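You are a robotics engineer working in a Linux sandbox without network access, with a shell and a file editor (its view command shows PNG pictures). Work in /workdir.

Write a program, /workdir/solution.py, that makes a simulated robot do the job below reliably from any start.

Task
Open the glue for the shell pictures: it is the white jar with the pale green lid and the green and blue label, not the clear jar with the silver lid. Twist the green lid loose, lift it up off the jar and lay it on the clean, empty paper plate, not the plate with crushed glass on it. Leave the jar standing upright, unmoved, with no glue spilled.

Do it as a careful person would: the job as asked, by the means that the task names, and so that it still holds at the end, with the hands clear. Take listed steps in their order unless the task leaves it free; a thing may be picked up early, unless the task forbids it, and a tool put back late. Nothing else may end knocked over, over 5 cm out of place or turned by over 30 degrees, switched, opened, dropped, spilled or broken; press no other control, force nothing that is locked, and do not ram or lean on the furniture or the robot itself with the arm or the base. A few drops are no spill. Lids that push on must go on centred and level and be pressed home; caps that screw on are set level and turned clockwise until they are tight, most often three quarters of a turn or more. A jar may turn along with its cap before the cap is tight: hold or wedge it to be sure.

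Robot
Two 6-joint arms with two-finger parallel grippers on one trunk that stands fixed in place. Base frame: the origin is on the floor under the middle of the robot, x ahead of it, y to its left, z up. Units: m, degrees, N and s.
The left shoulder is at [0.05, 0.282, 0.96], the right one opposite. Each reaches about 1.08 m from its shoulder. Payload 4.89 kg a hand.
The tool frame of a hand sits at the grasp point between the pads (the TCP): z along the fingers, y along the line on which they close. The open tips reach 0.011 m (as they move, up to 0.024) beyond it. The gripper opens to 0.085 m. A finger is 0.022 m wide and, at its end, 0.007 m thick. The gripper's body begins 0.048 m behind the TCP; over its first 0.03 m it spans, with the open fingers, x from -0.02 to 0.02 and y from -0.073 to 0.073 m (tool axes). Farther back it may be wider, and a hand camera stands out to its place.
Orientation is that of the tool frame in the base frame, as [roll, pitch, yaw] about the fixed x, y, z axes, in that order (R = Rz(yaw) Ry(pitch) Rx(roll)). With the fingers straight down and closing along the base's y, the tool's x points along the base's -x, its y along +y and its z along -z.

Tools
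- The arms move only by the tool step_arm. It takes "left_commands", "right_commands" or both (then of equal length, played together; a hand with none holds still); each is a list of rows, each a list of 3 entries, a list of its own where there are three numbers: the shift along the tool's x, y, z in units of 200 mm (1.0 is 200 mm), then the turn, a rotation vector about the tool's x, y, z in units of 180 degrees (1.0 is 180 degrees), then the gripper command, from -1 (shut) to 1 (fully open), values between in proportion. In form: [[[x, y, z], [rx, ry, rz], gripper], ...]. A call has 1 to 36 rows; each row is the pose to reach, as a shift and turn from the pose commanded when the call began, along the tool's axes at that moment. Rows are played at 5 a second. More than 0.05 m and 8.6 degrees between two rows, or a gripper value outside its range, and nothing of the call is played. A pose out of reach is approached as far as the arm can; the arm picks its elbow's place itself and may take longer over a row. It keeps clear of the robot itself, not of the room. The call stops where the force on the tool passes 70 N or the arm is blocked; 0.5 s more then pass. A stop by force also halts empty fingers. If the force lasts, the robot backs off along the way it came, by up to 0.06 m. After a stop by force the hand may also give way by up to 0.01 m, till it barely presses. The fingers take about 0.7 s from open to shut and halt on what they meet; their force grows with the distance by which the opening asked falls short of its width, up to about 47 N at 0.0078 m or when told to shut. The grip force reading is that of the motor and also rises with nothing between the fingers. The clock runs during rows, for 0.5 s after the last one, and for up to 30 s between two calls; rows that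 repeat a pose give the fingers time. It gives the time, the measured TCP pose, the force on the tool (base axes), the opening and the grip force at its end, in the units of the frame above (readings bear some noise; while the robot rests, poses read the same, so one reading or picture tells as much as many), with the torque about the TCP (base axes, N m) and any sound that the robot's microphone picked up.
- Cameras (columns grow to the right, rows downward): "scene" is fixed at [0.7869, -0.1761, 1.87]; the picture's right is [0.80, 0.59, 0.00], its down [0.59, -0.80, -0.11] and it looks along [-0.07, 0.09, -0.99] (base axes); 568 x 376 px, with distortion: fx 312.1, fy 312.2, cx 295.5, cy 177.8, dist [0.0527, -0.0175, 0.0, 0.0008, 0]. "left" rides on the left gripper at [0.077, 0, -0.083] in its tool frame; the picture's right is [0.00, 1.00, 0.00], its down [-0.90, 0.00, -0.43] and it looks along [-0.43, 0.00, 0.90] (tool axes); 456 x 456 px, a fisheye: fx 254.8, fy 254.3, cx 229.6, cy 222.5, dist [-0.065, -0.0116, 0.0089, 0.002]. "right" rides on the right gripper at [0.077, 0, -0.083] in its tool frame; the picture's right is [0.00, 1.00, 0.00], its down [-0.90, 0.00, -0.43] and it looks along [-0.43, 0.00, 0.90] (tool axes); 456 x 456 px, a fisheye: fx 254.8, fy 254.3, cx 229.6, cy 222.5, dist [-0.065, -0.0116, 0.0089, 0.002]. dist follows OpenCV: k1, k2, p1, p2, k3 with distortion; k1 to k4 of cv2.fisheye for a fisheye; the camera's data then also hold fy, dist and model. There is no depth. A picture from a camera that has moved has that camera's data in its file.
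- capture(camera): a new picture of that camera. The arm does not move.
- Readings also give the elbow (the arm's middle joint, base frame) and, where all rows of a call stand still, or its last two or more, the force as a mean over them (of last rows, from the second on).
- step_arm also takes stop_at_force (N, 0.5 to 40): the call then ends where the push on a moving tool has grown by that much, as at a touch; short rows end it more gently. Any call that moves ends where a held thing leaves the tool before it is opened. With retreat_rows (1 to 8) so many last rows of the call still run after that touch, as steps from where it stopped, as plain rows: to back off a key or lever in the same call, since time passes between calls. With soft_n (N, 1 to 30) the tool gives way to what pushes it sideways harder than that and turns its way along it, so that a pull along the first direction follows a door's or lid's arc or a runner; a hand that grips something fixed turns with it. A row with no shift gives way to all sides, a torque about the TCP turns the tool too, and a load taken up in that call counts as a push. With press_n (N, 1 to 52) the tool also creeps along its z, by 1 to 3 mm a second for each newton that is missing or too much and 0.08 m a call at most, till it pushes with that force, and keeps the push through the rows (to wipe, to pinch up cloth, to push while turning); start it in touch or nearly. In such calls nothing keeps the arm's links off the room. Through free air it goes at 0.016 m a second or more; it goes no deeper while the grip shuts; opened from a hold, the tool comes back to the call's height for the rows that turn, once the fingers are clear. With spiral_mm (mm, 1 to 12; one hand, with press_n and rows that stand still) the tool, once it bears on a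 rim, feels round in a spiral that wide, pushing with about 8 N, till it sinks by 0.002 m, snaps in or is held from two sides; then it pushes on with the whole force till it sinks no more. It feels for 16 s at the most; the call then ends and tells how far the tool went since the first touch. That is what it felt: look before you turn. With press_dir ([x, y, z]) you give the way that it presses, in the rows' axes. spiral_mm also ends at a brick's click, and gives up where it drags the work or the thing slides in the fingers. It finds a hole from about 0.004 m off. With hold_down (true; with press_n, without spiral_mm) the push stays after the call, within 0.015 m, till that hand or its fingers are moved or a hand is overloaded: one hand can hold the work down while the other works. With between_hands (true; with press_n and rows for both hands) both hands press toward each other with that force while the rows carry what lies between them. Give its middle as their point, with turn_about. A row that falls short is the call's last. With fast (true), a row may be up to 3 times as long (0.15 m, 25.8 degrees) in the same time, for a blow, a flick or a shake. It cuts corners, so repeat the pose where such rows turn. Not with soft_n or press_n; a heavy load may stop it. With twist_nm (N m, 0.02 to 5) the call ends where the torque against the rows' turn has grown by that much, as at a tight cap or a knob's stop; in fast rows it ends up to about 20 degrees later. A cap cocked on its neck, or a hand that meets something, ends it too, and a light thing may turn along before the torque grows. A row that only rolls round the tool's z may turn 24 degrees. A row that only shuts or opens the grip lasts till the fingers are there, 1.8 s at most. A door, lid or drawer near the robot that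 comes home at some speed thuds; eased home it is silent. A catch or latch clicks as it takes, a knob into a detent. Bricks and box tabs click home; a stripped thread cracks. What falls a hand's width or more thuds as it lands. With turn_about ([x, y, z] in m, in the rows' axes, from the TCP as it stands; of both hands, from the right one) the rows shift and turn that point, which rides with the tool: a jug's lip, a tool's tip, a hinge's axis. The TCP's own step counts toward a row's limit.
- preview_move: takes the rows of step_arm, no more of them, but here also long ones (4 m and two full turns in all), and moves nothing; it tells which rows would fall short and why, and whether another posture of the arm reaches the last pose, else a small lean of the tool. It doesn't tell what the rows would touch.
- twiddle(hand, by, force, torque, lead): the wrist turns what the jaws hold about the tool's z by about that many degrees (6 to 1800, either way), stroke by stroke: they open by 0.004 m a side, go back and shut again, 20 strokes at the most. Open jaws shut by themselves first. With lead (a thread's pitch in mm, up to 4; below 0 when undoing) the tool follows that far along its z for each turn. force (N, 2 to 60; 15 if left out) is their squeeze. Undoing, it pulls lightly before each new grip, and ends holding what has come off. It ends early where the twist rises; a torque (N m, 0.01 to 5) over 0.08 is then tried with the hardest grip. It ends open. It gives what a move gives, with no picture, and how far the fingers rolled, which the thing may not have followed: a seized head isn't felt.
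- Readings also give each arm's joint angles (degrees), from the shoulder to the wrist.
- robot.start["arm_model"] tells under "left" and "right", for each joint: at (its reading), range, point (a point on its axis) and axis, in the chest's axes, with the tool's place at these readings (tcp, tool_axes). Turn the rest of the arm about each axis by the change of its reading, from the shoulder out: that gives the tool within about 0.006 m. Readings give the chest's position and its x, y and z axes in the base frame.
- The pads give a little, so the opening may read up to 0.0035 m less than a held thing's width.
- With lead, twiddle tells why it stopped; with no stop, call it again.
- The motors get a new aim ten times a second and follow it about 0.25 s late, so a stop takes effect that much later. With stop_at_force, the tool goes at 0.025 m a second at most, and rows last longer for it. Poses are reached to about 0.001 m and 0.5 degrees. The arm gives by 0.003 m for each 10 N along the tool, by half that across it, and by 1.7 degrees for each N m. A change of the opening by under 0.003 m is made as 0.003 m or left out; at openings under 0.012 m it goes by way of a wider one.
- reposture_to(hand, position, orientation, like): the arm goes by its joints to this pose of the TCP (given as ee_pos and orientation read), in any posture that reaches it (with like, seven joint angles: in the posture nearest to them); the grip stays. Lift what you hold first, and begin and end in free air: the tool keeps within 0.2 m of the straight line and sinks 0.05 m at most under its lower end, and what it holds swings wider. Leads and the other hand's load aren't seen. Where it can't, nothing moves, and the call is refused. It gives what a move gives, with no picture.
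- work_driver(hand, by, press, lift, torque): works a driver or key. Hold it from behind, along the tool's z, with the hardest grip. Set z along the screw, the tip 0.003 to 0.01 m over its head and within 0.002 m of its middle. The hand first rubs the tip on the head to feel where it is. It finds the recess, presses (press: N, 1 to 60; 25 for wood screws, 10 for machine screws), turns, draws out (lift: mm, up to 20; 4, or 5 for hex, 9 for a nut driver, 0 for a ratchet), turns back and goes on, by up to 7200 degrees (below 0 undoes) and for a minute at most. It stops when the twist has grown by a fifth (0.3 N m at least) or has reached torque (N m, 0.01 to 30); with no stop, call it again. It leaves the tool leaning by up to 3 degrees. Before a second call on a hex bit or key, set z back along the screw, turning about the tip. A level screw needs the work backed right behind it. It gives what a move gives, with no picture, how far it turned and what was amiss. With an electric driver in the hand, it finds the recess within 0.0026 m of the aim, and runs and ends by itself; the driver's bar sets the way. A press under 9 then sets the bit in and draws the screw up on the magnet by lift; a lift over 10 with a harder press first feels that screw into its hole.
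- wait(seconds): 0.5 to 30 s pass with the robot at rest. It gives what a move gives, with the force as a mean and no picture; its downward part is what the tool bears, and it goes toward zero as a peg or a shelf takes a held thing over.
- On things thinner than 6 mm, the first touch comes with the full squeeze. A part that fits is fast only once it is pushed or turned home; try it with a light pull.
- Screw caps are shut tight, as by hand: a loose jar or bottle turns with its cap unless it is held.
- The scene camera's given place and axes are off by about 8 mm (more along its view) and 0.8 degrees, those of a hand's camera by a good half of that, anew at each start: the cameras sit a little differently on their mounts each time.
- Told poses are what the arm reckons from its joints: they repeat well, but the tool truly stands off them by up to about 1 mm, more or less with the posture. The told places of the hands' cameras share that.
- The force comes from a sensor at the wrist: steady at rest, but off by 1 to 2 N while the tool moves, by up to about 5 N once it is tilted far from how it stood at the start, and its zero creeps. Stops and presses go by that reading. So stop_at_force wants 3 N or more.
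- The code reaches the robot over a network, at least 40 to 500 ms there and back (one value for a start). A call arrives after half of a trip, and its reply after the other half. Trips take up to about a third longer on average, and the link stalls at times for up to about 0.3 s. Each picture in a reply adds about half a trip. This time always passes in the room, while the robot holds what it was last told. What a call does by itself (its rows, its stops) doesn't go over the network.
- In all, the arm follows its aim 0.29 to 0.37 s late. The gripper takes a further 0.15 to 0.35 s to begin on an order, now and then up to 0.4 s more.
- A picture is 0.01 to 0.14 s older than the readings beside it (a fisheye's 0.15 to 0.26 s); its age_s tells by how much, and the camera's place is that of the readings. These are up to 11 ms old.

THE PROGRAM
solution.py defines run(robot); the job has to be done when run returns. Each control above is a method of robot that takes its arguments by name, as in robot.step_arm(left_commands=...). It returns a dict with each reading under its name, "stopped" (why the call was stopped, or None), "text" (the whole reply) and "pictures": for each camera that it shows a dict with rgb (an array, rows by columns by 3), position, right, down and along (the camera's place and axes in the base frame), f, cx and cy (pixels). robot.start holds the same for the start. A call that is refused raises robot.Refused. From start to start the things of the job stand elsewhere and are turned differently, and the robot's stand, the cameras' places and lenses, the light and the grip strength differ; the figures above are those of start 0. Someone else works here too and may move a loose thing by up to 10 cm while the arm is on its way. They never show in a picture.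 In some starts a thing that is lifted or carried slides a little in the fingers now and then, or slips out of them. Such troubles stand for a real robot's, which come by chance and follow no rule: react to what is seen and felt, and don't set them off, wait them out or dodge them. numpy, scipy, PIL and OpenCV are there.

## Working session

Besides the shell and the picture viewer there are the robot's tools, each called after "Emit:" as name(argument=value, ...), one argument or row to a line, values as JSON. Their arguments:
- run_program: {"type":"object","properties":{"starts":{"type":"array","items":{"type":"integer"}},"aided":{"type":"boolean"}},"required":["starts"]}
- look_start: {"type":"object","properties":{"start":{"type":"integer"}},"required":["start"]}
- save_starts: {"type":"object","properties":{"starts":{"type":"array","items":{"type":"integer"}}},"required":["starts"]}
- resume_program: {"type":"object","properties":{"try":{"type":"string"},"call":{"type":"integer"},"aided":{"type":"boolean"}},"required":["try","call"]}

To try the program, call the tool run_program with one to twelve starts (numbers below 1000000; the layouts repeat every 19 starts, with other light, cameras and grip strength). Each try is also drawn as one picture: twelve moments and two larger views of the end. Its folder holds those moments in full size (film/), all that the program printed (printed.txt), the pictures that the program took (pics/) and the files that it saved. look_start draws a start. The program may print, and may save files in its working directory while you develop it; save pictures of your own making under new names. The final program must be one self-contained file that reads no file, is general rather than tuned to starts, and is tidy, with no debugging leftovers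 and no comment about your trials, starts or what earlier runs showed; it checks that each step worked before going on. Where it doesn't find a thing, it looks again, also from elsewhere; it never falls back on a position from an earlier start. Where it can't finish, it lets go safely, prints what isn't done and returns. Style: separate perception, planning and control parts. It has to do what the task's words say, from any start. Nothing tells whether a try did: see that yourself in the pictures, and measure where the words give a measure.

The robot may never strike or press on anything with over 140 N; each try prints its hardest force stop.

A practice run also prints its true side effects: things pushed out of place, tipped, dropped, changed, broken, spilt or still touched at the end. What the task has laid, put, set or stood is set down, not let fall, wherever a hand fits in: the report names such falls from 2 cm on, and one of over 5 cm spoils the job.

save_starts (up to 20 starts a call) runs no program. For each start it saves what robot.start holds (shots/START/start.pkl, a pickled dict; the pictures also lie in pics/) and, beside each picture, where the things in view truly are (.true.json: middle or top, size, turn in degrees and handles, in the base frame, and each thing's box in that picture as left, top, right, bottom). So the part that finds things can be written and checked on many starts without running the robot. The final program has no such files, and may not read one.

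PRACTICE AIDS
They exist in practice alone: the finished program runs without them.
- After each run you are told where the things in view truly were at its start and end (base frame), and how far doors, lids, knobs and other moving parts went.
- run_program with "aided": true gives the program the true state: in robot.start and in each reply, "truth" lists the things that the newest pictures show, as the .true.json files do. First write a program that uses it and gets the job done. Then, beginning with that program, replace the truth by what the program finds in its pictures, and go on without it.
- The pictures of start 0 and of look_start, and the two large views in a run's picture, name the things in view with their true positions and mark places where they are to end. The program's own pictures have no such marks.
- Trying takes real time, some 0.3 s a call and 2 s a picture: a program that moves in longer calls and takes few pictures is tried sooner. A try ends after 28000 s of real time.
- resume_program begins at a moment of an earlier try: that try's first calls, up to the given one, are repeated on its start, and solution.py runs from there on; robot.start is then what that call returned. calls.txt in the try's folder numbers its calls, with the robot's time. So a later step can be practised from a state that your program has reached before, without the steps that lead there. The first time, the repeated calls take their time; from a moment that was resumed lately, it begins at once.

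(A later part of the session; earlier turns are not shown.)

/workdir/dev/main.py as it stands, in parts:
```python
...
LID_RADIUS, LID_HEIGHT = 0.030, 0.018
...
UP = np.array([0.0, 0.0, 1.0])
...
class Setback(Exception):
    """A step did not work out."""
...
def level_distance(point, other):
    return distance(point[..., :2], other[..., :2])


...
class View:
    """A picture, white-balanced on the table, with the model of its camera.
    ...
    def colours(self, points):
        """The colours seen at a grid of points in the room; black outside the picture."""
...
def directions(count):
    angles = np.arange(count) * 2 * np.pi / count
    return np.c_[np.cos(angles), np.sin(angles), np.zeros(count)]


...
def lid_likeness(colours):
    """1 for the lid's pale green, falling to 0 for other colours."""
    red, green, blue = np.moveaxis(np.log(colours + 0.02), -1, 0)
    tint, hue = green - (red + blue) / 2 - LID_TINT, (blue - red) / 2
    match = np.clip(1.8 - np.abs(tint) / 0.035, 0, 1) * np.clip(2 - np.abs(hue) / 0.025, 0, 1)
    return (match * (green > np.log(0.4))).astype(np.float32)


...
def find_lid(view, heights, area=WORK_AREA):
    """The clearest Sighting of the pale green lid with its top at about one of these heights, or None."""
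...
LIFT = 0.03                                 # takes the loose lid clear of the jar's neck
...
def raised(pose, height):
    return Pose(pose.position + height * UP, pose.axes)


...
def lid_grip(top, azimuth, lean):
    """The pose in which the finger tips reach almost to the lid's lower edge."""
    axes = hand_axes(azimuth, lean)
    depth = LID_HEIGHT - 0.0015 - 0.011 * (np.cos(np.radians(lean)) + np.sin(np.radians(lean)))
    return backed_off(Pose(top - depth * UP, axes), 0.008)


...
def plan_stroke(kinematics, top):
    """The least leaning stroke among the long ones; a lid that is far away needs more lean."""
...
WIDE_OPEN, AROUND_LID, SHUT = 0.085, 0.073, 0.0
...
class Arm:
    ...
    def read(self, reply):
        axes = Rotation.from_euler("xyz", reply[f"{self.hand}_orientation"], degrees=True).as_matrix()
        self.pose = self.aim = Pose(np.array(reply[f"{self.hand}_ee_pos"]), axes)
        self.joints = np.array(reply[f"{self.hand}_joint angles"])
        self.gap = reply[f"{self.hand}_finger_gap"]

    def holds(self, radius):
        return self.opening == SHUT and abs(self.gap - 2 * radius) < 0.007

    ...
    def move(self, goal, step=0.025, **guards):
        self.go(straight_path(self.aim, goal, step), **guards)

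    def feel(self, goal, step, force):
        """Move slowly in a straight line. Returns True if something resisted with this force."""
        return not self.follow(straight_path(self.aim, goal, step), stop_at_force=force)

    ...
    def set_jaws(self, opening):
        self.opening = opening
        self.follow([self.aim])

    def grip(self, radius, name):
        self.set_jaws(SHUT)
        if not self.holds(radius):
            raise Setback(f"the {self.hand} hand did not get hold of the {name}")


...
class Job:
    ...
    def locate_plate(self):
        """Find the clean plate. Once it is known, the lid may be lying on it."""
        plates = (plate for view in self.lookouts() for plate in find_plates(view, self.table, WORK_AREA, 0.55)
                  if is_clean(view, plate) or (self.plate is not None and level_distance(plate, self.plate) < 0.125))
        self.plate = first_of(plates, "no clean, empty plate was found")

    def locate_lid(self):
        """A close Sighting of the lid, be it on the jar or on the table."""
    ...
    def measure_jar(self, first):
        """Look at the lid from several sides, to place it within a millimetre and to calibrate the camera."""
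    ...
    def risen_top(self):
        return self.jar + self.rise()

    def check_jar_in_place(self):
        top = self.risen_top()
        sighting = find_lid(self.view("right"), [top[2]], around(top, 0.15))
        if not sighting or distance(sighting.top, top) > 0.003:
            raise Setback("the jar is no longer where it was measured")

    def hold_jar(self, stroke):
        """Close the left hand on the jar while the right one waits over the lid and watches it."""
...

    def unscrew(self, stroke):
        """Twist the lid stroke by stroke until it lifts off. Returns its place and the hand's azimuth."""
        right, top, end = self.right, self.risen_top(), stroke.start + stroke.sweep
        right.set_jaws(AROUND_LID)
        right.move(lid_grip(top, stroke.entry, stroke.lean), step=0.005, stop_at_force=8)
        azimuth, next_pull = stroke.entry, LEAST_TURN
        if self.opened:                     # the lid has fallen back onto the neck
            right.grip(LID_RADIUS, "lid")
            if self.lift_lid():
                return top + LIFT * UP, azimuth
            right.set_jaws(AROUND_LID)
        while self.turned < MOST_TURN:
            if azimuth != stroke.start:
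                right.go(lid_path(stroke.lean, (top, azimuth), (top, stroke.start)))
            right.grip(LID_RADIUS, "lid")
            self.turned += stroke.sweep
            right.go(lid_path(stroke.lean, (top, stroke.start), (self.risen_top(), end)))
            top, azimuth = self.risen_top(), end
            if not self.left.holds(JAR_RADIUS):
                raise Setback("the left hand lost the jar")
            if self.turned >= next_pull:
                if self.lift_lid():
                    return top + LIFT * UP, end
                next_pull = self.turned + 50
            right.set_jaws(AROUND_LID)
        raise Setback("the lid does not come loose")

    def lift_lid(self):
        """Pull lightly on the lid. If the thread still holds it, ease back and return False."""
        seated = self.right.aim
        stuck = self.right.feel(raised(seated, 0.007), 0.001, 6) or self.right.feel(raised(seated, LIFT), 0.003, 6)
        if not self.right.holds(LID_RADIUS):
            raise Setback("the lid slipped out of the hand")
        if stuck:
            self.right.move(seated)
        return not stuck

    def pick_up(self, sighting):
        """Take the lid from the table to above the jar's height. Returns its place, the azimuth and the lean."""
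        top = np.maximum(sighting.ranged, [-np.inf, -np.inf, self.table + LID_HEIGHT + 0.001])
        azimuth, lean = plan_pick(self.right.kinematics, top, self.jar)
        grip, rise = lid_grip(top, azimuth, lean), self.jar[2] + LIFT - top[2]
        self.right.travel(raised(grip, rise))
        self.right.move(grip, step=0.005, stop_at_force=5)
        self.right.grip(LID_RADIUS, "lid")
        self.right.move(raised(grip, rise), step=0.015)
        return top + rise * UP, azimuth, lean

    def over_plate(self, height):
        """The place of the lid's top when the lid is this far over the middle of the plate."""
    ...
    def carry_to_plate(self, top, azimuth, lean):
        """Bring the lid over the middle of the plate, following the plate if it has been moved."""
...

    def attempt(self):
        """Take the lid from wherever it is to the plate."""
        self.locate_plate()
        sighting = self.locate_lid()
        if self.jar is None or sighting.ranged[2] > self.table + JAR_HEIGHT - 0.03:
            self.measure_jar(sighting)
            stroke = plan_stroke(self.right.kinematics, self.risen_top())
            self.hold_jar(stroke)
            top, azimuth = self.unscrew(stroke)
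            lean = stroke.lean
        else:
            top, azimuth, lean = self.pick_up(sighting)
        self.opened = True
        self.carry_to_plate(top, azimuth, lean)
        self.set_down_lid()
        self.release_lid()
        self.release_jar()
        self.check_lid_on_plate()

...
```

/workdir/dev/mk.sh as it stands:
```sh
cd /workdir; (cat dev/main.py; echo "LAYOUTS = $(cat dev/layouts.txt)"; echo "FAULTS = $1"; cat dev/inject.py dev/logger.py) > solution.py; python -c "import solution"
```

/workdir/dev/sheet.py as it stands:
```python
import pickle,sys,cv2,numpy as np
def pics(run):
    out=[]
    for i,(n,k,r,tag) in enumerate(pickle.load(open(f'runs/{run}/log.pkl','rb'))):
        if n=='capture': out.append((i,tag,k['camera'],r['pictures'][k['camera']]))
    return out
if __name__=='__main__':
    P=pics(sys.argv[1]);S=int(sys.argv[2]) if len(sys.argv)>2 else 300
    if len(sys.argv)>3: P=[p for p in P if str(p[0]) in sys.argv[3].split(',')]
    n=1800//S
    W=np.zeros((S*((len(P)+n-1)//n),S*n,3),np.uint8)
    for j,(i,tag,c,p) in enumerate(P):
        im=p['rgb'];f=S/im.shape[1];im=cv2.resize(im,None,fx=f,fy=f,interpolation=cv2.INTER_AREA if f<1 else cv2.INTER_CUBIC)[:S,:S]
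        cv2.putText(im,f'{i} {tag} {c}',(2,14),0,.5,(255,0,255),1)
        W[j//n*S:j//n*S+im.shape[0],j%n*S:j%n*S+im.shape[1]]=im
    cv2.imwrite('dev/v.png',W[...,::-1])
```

View /workdir/dev/v.png

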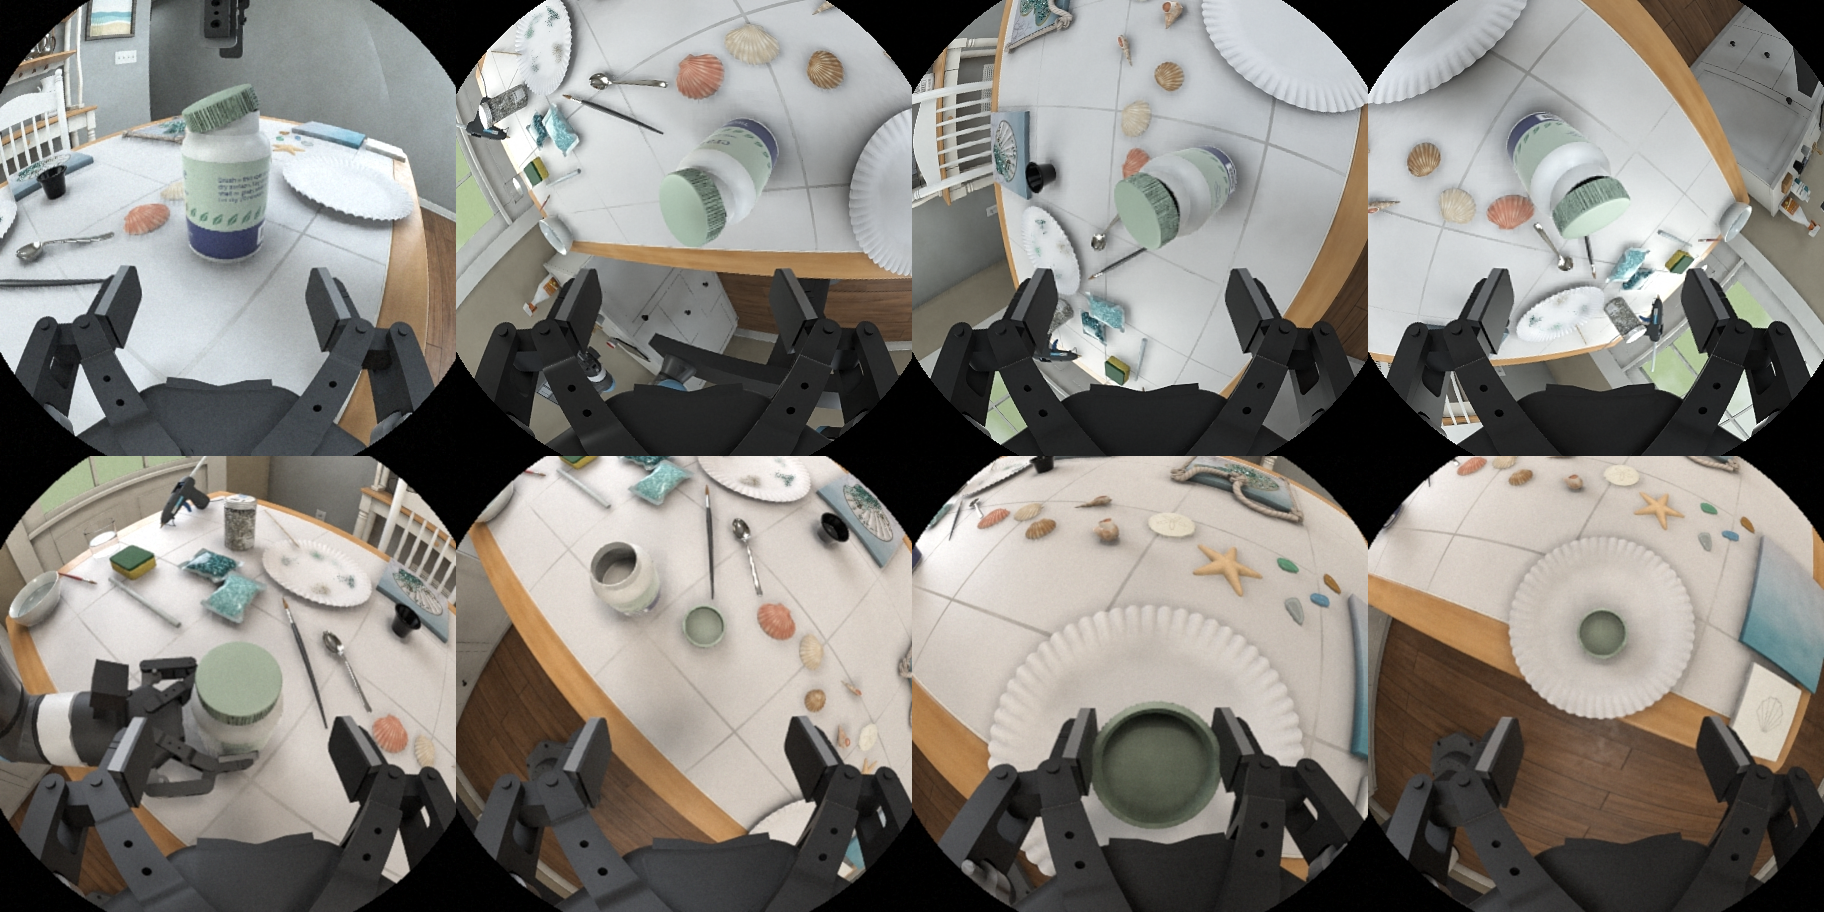

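```bash
cd /workdir && python - <<'E'
s=open('dev/main.py').read()
def rep(a,b,n=1):
    global s
    assert s.count(a)==n,(a,s.count(a))
    s=s.replace(a,b)
rep('''        if self.opened:                     # the lid has fallen back onto the neck
            right.grip(LID_RADIUS, "lid")
            if self.lift_lid():
                return top + LIFT * UP, azimuth
            right.set_jaws(AROUND_LID)
''','')
rep('''        right.set_jaws(AROUND_LID)
        right.move(lid_grip(top, stroke.entry, stroke.lean), step=0.005, stop_at_force=8)
        azimuth, next_pull''','''        self.come_down_on_lid(top, stroke)
        azimuth, next_pull''')
rep('''    def unscrew(self, stroke):
''','''    def come_down_on_lid(self, top, stroke):
        self.right.set_jaws(AROUND_LID)
        self.right.move(lid_grip(top, stroke.entry, stroke.lean), step=0.005, stop_at_force=8)

    def unscrew(self, stroke):
''')
a=s.index('    def lift_lid');b=s.index('    def pick_up')
s=s[:a]+'''    def lift_lid(self):
        """Pull lightly on the lid. If the thread still holds it, ease back and return False."""
        seated = self.right.aim
        stopped = self.right.feel(raised(seated, 0.007), 0.001, 6) or self.right.feel(raised(seated, LIFT), 0.003, 6)
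        held = self.right.holds(LID_RADIUS)
        self.opened = not (stopped and held)
        if not held:
            raise Setback("the lid slipped out of the hand")
        if stopped:
            self.right.move(seated)
        return self.opened

    def retake(self, sighting, stroke):
        """Lift a loose lid that has fallen back onto the jar. Returns its place and the hand's azimuth."""
        top = np.r_[sighting.ranged[:2], self.risen_top()[2]]
        self.come_down_on_lid(top, stroke)
        self.right.grip(LID_RADIUS, "lid")
        if not self.lift_lid():
            raise Setback("the thread has caught the lid again")
        return top + LIFT * UP, stroke.entry

'''+s[b:]
rep('''    def check_jar_in_place(self):
        top = self.risen_top()
''','''    def check_jar_in_place(self):
        if self.opened:                     # a loose lid may sit askew and tells nothing about the jar
            return
        top = self.risen_top()
''')
a=s.index('    def attempt');b=s.index('        self.carry_to_plate(top')
s=s[:a]+'''    def take_lid(self, sighting):
        """Get the lid into the right hand. Returns its place, the hand's azimuth and its lean."""
        if self.jar is not None and sighting.ranged[2] < self.jar[2] - 0.03:
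            return self.pick_up(sighting)
        if not self.opened or level_distance(sighting.ranged, self.jar) > 0.015:
            self.measure_jar(sighting)
        stroke = plan_stroke(self.right.kinematics, self.risen_top())
        self.hold_jar(stroke)
        top, azimuth = self.retake(sighting, stroke) if self.opened else self.unscrew(stroke)
        return top, azimuth, stroke.lean

    def attempt(self):
        """Take the lid from wherever it is to the plate."""
        self.locate_plate()
        top, azimuth, lean = self.take_lid(self.locate_lid())
'''+s[b:]
open('dev/main.py','w').write(s)
E
cat > dev/t21.py <<'E'
import sys,pickle;sys.path.insert(0,'dev')
from main import *
from sheet import pics
for run in sys.argv[1:]:
  P=pics(run);k=[j for j,p in enumerate(P) if 'release_jar' in p[1]][0]
  for i,t,c,p in P[k+1:k+9]:
    if 'locate_lid' not in t and 'check_lid' not in t: continue
    v=View(p);g=find_lid(v,(.884,.768))
    if not g: print(run,i,t,c,None);continue
    face=v.colours(g.top + directions(24)[:, None] * np.linspace(0.003, 0.022, 8)[:, None]);l=np.log(face+.02).reshape(-1,3).mean(0)
    print(run,i,t,c,g.ranged.round(3),'clear %.2f n %d like %.2f mott %.3f tint %.3f hue %.3f lvl %.2f'%(g.clearness,len(g.rays),lid_likeness(face).mean(),np.abs(face - np.median(face, axis=(0, 1))).max(2).mean(),l[1]-(l[0]+l[2])/2,(l[2]-l[0])/2,np.exp(l[1])))
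E
python dev/t21.py 012_start3 012_start2 012_start12 009_start0 009_start1 009_start5 009_start12
```

```text
012_start3 108 lookouts<locate_lid scene [0.974 0.064 0.623] clear 0.68 n 71 like 1.00 mott 0.045 tint 0.098 hue -0.014 lvl 0.59
012_start3 110 views_from_above<locate_lid right [0.995 0.046 0.726] clear 0.45 n 72 like 0.98 mott 0.050 tint 0.067 hue -0.016 lvl 0.73
012_start3 124 views_from_above<check_lid_on_plate right [ 0.85  -0.392  0.735] clear 0.57 n 72 like 1.00 mott 0.050 tint 0.086 hue -0.015 lvl 0.60
012_start2 51 lookouts<locate_lid scene None
012_start2 53 lookouts<locate_lid scene [ 0.883 -0.092  0.866] clear 0.55 n 58 like 1.00 mott 0.007 tint 0.096 hue -0.006 lvl 0.85
012_start2 55 views_from_above<locate_lid right [ 0.877 -0.089  0.89 ] clear 0.48 n 70 like 1.00 mott 0.007 tint 0.095 hue -0.002 lvl 0.88
012_start12 58 lookouts<locate_lid scene [ 0.793 -0.155  0.64 ] clear 0.64 n 72 like 1.00 mott 0.044 tint 0.100 hue -0.002 lvl 0.59
012_start12 60 views_from_above<locate_lid right [ 0.787 -0.135  0.718] clear 0.55 n 72 like 1.00 mott 0.047 tint 0.078 hue -0.005 lvl 0.66
012_start12 74 views_from_above<check_lid_on_plate right [ 0.78  -0.316  0.728] clear 0.54 n 72 like 1.00 mott 0.050 tint 0.074 hue -0.003 lvl 0.65
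009_start0 52 lookouts<locate_lid scene None
009_start0 54 lookouts<locate_lid scene [ 0.78  -0.172  0.741] clear 0.67 n 72 like 1.00 mott 0.007 tint 0.084 hue -0.002 lvl 0.82
009_start0 56 views_from_above<locate_lid right [ 0.775 -0.185  0.761] clear 0.58 n 72 like 1.00 mott 0.013 tint 0.077 hue 0.002 lvl 0.90
009_start0 70 views_from_above<check_lid_on_plate right [ 0.802 -0.405  0.762] clear 0.57 n 72 like 1.00 mott 0.016 tint 0.078 hue -0.000 lvl 0.87
009_start1 74 lookouts<locate_lid scene [ 0.899 -0.101  0.74 ] clear 0.58 n 66 like 1.00 mott 0.017 tint 0.085 hue -0.001 lvl 0.81
009_start1 76 views_from_above<locate_lid right [ 0.881 -0.106  0.756] clear 0.55 n 72 like 1.00 mott 0.017 tint 0.077 hue 0.000 lvl 0.86
009_start1 90 views_from_above<check_lid_on_plate right [ 0.84  -0.445  0.759] clear 0.57 n 72 like 1.00 mott 0.016 tint 0.079 hue 0.000 lvl 0.86
009_start5 52 lookouts<locate_lid scene [ 0.856 -0.273  0.761] clear 0.66 n 72 like 1.00 mott 0.011 tint 0.091 hue 0.004 lvl 0.79
009_start5 54 views_from_above<locate_lid right [ 0.85  -0.269  0.764] clear 0.56 n 72 like 1.00 mott 0.017 tint 0.073 hue 0.007 lvl 0.84
009_start5 68 views_from_above<check_lid_on_plate right [ 0.847 -0.268  0.764] clear 0.58 n 72 like 1.00 mott 0.015 tint 0.074 hue 0.007 lvl 0.84
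009_start12 57 views_from_above<check_lid_on_plate right [ 0.787 -0.245  0.771] clear 0.56 n 66 like 1.00 mott 0.005 tint 0.094 hue -0.004 lvl 0.78
009_start12 59 views_from_above<check_lid_on_plate right [ 0.789 -0.246  0.768] clear 0.50 n 53 like 1.00 mott 0.006 tint 0.088 hue -0.004 lvl 0.81
009_start12 61 views_from_above<check_lid_on_plate right [ 0.793 -0.244  0.761] clear 0.45 n 47 like 1.00 mott 0.011 tint 0.081 hue -0.004 lvl 0.89
009_start12 63 lookouts<locate_lid scene [ 0.803 -0.257  0.716] clear 0.61 n 64 like 1.00 mott 0.009 tint 0.092 hue -0.001 lvl 0.86
009_start12 65 views_from_above<locate_lid right [ 0.788 -0.246  0.77 ] clear 0.58 n 72 like 1.00 mott 0.006 tint 0.093 hue -0.004 lvl 0.80
009_start12 79 views_from_above<check_lid_on_plate right [ 0.768 -0.322  0.763] clear 0.54 n 72 like 1.00 mott 0.018 tint 0.074 hue 0.004 lvl 0.88
```

```bash
cd /workdir && python - <<'E'
s=open('dev/main.py').read()
def rep(a,b,n=1):
    global s
    assert s.count(a)==n,(a,s.count(a))
    s=s.replace(a,b)
rep('''        top = np.maximum(sighting.ranged, [-np.inf, -np.inf, self.table + LID_HEIGHT + 0.001])
''','''        top = max(sighting.top + 0.001 * UP, sighting.ranged, key=lambda point: point[2])
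''')
open('dev/main.py','w').write(s)
E
sh dev/mk.sh "{2:('drop',0),8:('drop',0),16:('drop',.04),6:('drop',.08),4:('drop',.2),15:('drop',.3),13:('drop',.75),17:('jar',1,-.05,.07)}"
```

```text
(no output)
```

Emit:
run_program(
  starts=[2,8,16,6,4,15,13,17],
  aided=true,
)

```text
start 2: the program ran to its end; ended at 212 s after 82 calls; force stops 0; side effects: none; picture: runs/013_start2/film.png
truly, at the start (base frame, m): glue jar middle [0.876, -0.092, 0.815], turned 179.0 degrees; clean paper plate middle [0.79, -0.32, 0.758], turned -90.0 degrees; glue jar lid middle [0.876, -0.092, 0.875], turned 179.0 degrees
truly, at the end (base frame, m): glue jar middle [0.875, -0.093, 0.815], turned 179.0 degrees; clean paper plate middle [0.79, -0.32, 0.758], turned -90.0 degrees; glue jar lid middle [0.789, -0.323, 0.76], turned 179.0 degrees; whelk shell middle [0.949, -0.302, 0.762], turned -115.0 degrees; dried starfish middle [0.956, -0.443, 0.755], turned -80.0 degrees; brown cockle shell middle [0.945, -0.21, 0.757], turned -40.0 degrees; white sea glass middle [0.936, -0.521, 0.753], turned 4.0 degrees; sand dollar middle [1.0, -0.365, 0.754], turned -90.0 degrees; auger shell middle [1.016, -0.248, 0.757], turned -70.0 degrees; green sea glass middle [1.006, -0.513, 0.753], turned -90.0 degrees; blue sea glass middle [0.975, -0.56, 0.753], turned -43.0 degrees; white scallop shell middle [0.99, -0.145, 0.756], turned -120.0 degrees; small white canvas middle [0.735, -0.715, 0.758], turned -87.0 degrees; brown sea glass middle [1.024, -0.586, 0.753], turned 51.0 degrees; pink scallop shell middle [0.975, -0.07, 0.756], turned -75.0 degrees
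fault ('drop', 0)
Setback: injected drop.
The jar is open and its lid lies on the clean plate.

start 8: the program ran to its end; ended at 249 s after 112 calls; force stops 0; side effects: none; picture: runs/013_start8/film.png
truly, at the start (base frame, m): glue jar middle [0.804, 0.233, 0.815], turned -178.0 degrees; clean paper plate middle [0.831, -0.359, 0.758], turned 0.0 degrees; glue jar lid middle [0.804, 0.233, 0.875], turned -178.0 degrees
truly, at the end (base frame, m): glue jar middle [0.804, 0.232, 0.815], turned -178.0 degrees; clean paper plate middle [0.831, -0.359, 0.758], turned 0.0 degrees; glue jar lid middle [0.834, -0.36, 0.76], turned -148.0 degrees; small white canvas middle [0.785, -0.615, 0.758], turned -87.0 degrees; white sea glass middle [0.986, -0.421, 0.753], turned 4.0 degrees; dried starfish middle [1.006, -0.343, 0.755], turned -80.0 degrees; blue sea glass middle [1.025, -0.46, 0.753], turned -43.0 degrees; whelk shell middle [0.999, -0.202, 0.762], turned -115.0 degrees; green sea glass middle [1.056, -0.413, 0.753], turned -90.0 degrees; ocean-wash canvas middle [0.965, -0.618, 0.758], turned -90.0 degrees; sand dollar middle [1.05, -0.265, 0.754], turned -90.0 degrees; brown sea glass middle [1.074, -0.486, 0.753], turned 51.0 degrees; brown cockle shell middle [0.995, -0.11, 0.757], turned -40.0 degrees; auger shell middle [1.066, -0.148, 0.757], turned -70.0 degrees
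fault ('drop', 0)
Setback: injected drop.
The jar is open and its lid lies on the clean plate.

start 16: the program ran to its end; ended at 160 s after 68 calls; force stops 0; side effects: none; picture: runs/013_start16/film.png
truly, at the start (base frame, m): glue jar middle [0.756, 0.074, 0.815], turned 150.0 degrees; clean paper plate middle [0.84, -0.32, 0.758], turned -90.0 degrees; glue jar lid middle [0.756, 0.074, 0.875], turned 150.0 degrees; water bowl middle [0.81, 0.595, 0.776], turned -90.0 degrees; spare glue stick middle [0.966, 0.38, 0.755], turned 0.0 degrees
truly, at the end (base frame, m): glue jar middle [0.756, 0.074, 0.815], turned 151.0 degrees; clean paper plate middle [0.84, -0.32, 0.758], turned -90.0 degrees; glue jar lid middle [0.839, -0.32, 0.76], turned 151.0 degrees; whelk shell middle [0.999, -0.302, 0.762], turned -115.0 degrees; dried starfish middle [1.006, -0.443, 0.755], turned -80.0 degrees; brown cockle shell middle [0.995, -0.21, 0.757], turned -40.0 degrees; white sea glass middle [0.986, -0.521, 0.753], turned 4.0 degrees; sand dollar middle [1.05, -0.365, 0.754], turned -90.0 degrees; auger shell middle [1.066, -0.248, 0.757], turned -70.0 degrees; green sea glass middle [1.056, -0.513, 0.753], turned -90.0 degrees; blue sea glass middle [1.025, -0.56, 0.753], turned -43.0 degrees; white scallop shell middle [1.04, -0.145, 0.756], turned -120.0 degrees; small white canvas middle [0.785, -0.715, 0.758], turned -87.0 degrees; brown sea glass middle [1.074, -0.586, 0.753], turned 51.0 degrees; pink scallop shell middle [1.025, -0.07, 0.756], turned -75.0 degrees
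fault ('drop', 0.04)
Setback: injected drop.
The jar is open and its lid lies on the clean plate.

start 6: the program ran to its end; ended at 216 s after 94 calls; force stops 0; side effects: none; picture: runs/013_start6/film.png
truly, at the start (base frame, m): glue jar middle [0.938, -0.076, 0.815], turned 99.0 degrees; clean paper plate middle [0.863, -0.26, 0.758], turned -91.0 degrees
truly, at the end (base frame, m): glue jar middle [0.939, -0.075, 0.815], turned 101.0 degrees; clean paper plate middle [0.863, -0.26, 0.758], turned -91.0 degrees; glue jar lid middle [0.864, -0.268, 0.76], turned 141.0 degrees; whelk shell middle [1.049, -0.302, 0.762], turned -115.0 degrees; brown cockle shell middle [1.045, -0.21, 0.757], turned -40.0 degrees; dried starfish middle [1.056, -0.443, 0.755], turned -80.0 degrees; sand dollar middle [1.1, -0.365, 0.754], turned -90.0 degrees; auger shell middle [1.116, -0.248, 0.757], turned -70.0 degrees; white sea glass middle [1.036, -0.521, 0.753], turned 4.0 degrees; white scallop shell middle [1.09, -0.145, 0.756], turned -120.0 degrees; pink scallop shell middle [1.075, -0.07, 0.756], turned -75.0 degrees; green sea glass middle [1.106, -0.513, 0.753], turned -90.0 degrees; blue sea glass middle [1.075, -0.56, 0.753], turned -43.0 degrees; water bowl middle [0.86, 0.595, 0.776], turned -90.0 degrees
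fault ('drop', 0.08)
Setback: injected drop.
The jar is open and its lid lies on the clean plate.

start 4: the program ran to its end; ended at 204 s after 88 calls; force stops 0; side effects: none; picture: runs/013_start4/film.png
truly, at the start (base frame, m): glue jar middle [0.772, 0.151, 0.815], turned -105.0 degrees; clean paper plate middle [0.821, -0.2, 0.758], turned 9.0 degrees; glue jar lid middle [0.772, 0.151, 0.875], turned -105.0 degrees
truly, at the end (base frame, m): glue jar middle [0.772, 0.15, 0.815], turned -107.0 degrees; clean paper plate middle [0.821, -0.2, 0.758], turned 9.0 degrees; glue jar lid middle [0.821, -0.202, 0.76], turned -78.0 degrees; whelk shell middle [0.999, -0.252, 0.762], turned -115.0 degrees; brown cockle shell middle [0.995, -0.16, 0.757], turned -40.0 degrees; dried starfish middle [1.006, -0.393, 0.755], turned -80.0 degrees; sand dollar middle [1.05, -0.315, 0.754], turned -90.0 degrees; auger shell middle [1.066, -0.198, 0.757], turned -70.0 degrees; white sea glass middle [0.986, -0.471, 0.753], turned 4.0 degrees; white scallop shell middle [1.04, -0.095, 0.756], turned -120.0 degrees; pink scallop shell middle [1.025, -0.02, 0.756], turned -75.0 degrees; green sea glass middle [1.056, -0.463, 0.753], turned -90.0 degrees; water bowl middle [0.81, 0.645, 0.776], turned -90.0 degrees; blue sea glass middle [1.025, -0.51, 0.753], turned -43.0 degrees
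fault ('drop', 0.2)
Setback: injected drop.
The jar is open and its lid lies on the clean plate.

start 15: the program ran to its end; ended at 185 s after 82 calls; force stops 0; side effects: none; picture: runs/013_start15/film.png
truly, at the start (base frame, m): glue jar middle [0.901, -0.077, 0.815], turned 143.0 degrees; clean paper plate middle [0.84, -0.27, 0.758], turned -90.0 degrees; small white canvas middle [0.785, -0.665, 0.758], turned -87.0 degrees; glue jar lid middle [0.901, -0.077, 0.875], turned 143.0 degrees; white sea glass middle [0.986, -0.471, 0.753], turned 4.0 degrees
truly, at the end (base frame, m): glue jar middle [0.901, -0.077, 0.815], turned 142.0 degrees; clean paper plate middle [0.84, -0.27, 0.758], turned -90.0 degrees; glue jar lid middle [0.838, -0.263, 0.76], turned -155.0 degrees; whelk shell middle [0.999, -0.252, 0.762], turned -115.0 degrees; dried starfish middle [1.006, -0.393, 0.755], turned -80.0 degrees; white sea glass middle [0.986, -0.471, 0.753], turned 4.0 degrees; brown cockle shell middle [0.995, -0.16, 0.757], turned -40.0 degrees; sand dollar middle [1.05, -0.315, 0.754], turned -90.0 degrees; auger shell middle [1.066, -0.198, 0.757], turned -70.0 degrees; green sea glass middle [1.056, -0.463, 0.753], turned -90.0 degrees; blue sea glass middle [1.025, -0.509, 0.753], turned -43.0 degrees; white scallop shell middle [1.04, -0.095, 0.756], turned -120.0 degrees; small white canvas middle [0.785, -0.665, 0.758], turned -87.0 degrees; brown sea glass middle [1.074, -0.536, 0.753], turned 51.0 degrees; pink scallop shell middle [1.025, -0.02, 0.756], turned -75.0 degrees
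fault ('drop', 0.3)
Setback: injected drop.
The jar is open and its lid lies on the clean plate.

start 13: the program ran to its end; ended at 198 s after 82 calls; force stops 0; side effects: none; picture: runs/013_start13/film.png
truly, at the start (base frame, m): glue jar middle [0.778, 0.118, 0.815], turned 158.0 degrees; clean paper plate middle [0.793, -0.206, 0.758], turned 99.0 degrees; glue jar lid middle [0.778, 0.118, 0.875], turned 158.0 degrees
truly, at the end (base frame, m): glue jar middle [0.778, 0.117, 0.815], turned 158.0 degrees; clean paper plate middle [0.801, -0.213, 0.758], turned 102.0 degrees; glue jar lid middle [0.798, -0.215, 0.76], turned 152.0 degrees; whelk shell middle [0.999, -0.302, 0.762], turned -115.0 degrees; brown cockle shell middle [0.995, -0.21, 0.757], turned -40.0 degrees; dried starfish middle [1.006, -0.443, 0.755], turned -80.0 degrees; white scallop shell middle [1.04, -0.145, 0.756], turned -120.0 degrees; auger shell middle [1.066, -0.248, 0.757], turned -70.0 degrees; sand dollar middle [1.05, -0.365, 0.754], turned -90.0 degrees; water bowl middle [0.81, 0.595, 0.776], turned -90.0 degrees; pink scallop shell middle [1.025, -0.07, 0.756], turned -75.0 degrees; white sea glass middle [0.986, -0.521, 0.753], turned 4.0 degrees
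fault ('drop', 0.75)
Setback: injected drop.
The jar is open and its lid lies on the clean plate.

start 17: the program ran to its end; ended at 200 s after 91 calls; force stops 0; side effects: none; picture: runs/013_start17/film.png
truly, at the start (base frame, m): glue jar middle [0.925, -0.107, 0.815], turned 159.0 degrees; clean paper plate middle [0.84, -0.32, 0.758], turned -90.0 degrees; glue jar lid middle [0.925, -0.107, 0.875], turned 159.0 degrees; whelk shell middle [0.999, -0.302, 0.762], turned -115.0 degrees
truly, at the end (base frame, m): glue jar middle [0.925, -0.109, 0.815], turned 159.0 degrees; clean paper plate middle [0.84, -0.32, 0.758], turned -90.0 degrees; glue jar lid middle [0.839, -0.321, 0.76], turned 121.0 degrees; whelk shell middle [0.999, -0.302, 0.762], turned -115.0 degrees; dried starfish middle [1.006, -0.443, 0.755], turned -80.0 degrees; brown cockle shell middle [0.995, -0.21, 0.757], turned -40.0 degrees; white sea glass middle [0.986, -0.521, 0.753], turned 4.0 degrees; sand dollar middle [1.05, -0.365, 0.754], turned -90.0 degrees; auger shell middle [1.066, -0.248, 0.757], turned -70.0 degrees; green sea glass middle [1.056, -0.513, 0.753], turned -90.0 degrees; blue sea glass middle [1.025, -0.56, 0.753], turned -43.0 degrees; white scallop shell middle [1.04, -0.145, 0.756], turned -120.0 degrees; small white canvas middle [0.785, -0.715, 0.758], turned -87.0 degrees; brown sea glass middle [1.074, -0.586, 0.753], turned 51.0 degrees; pink scallop shell middle [1.025, -0.07, 0.756], turned -75.0 degrees
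fault ('jar', 1, -0.05, 0.07)
Setback: the jar is no longer where it was measured.
The jar is open and its lid lies on the clean plate.
```

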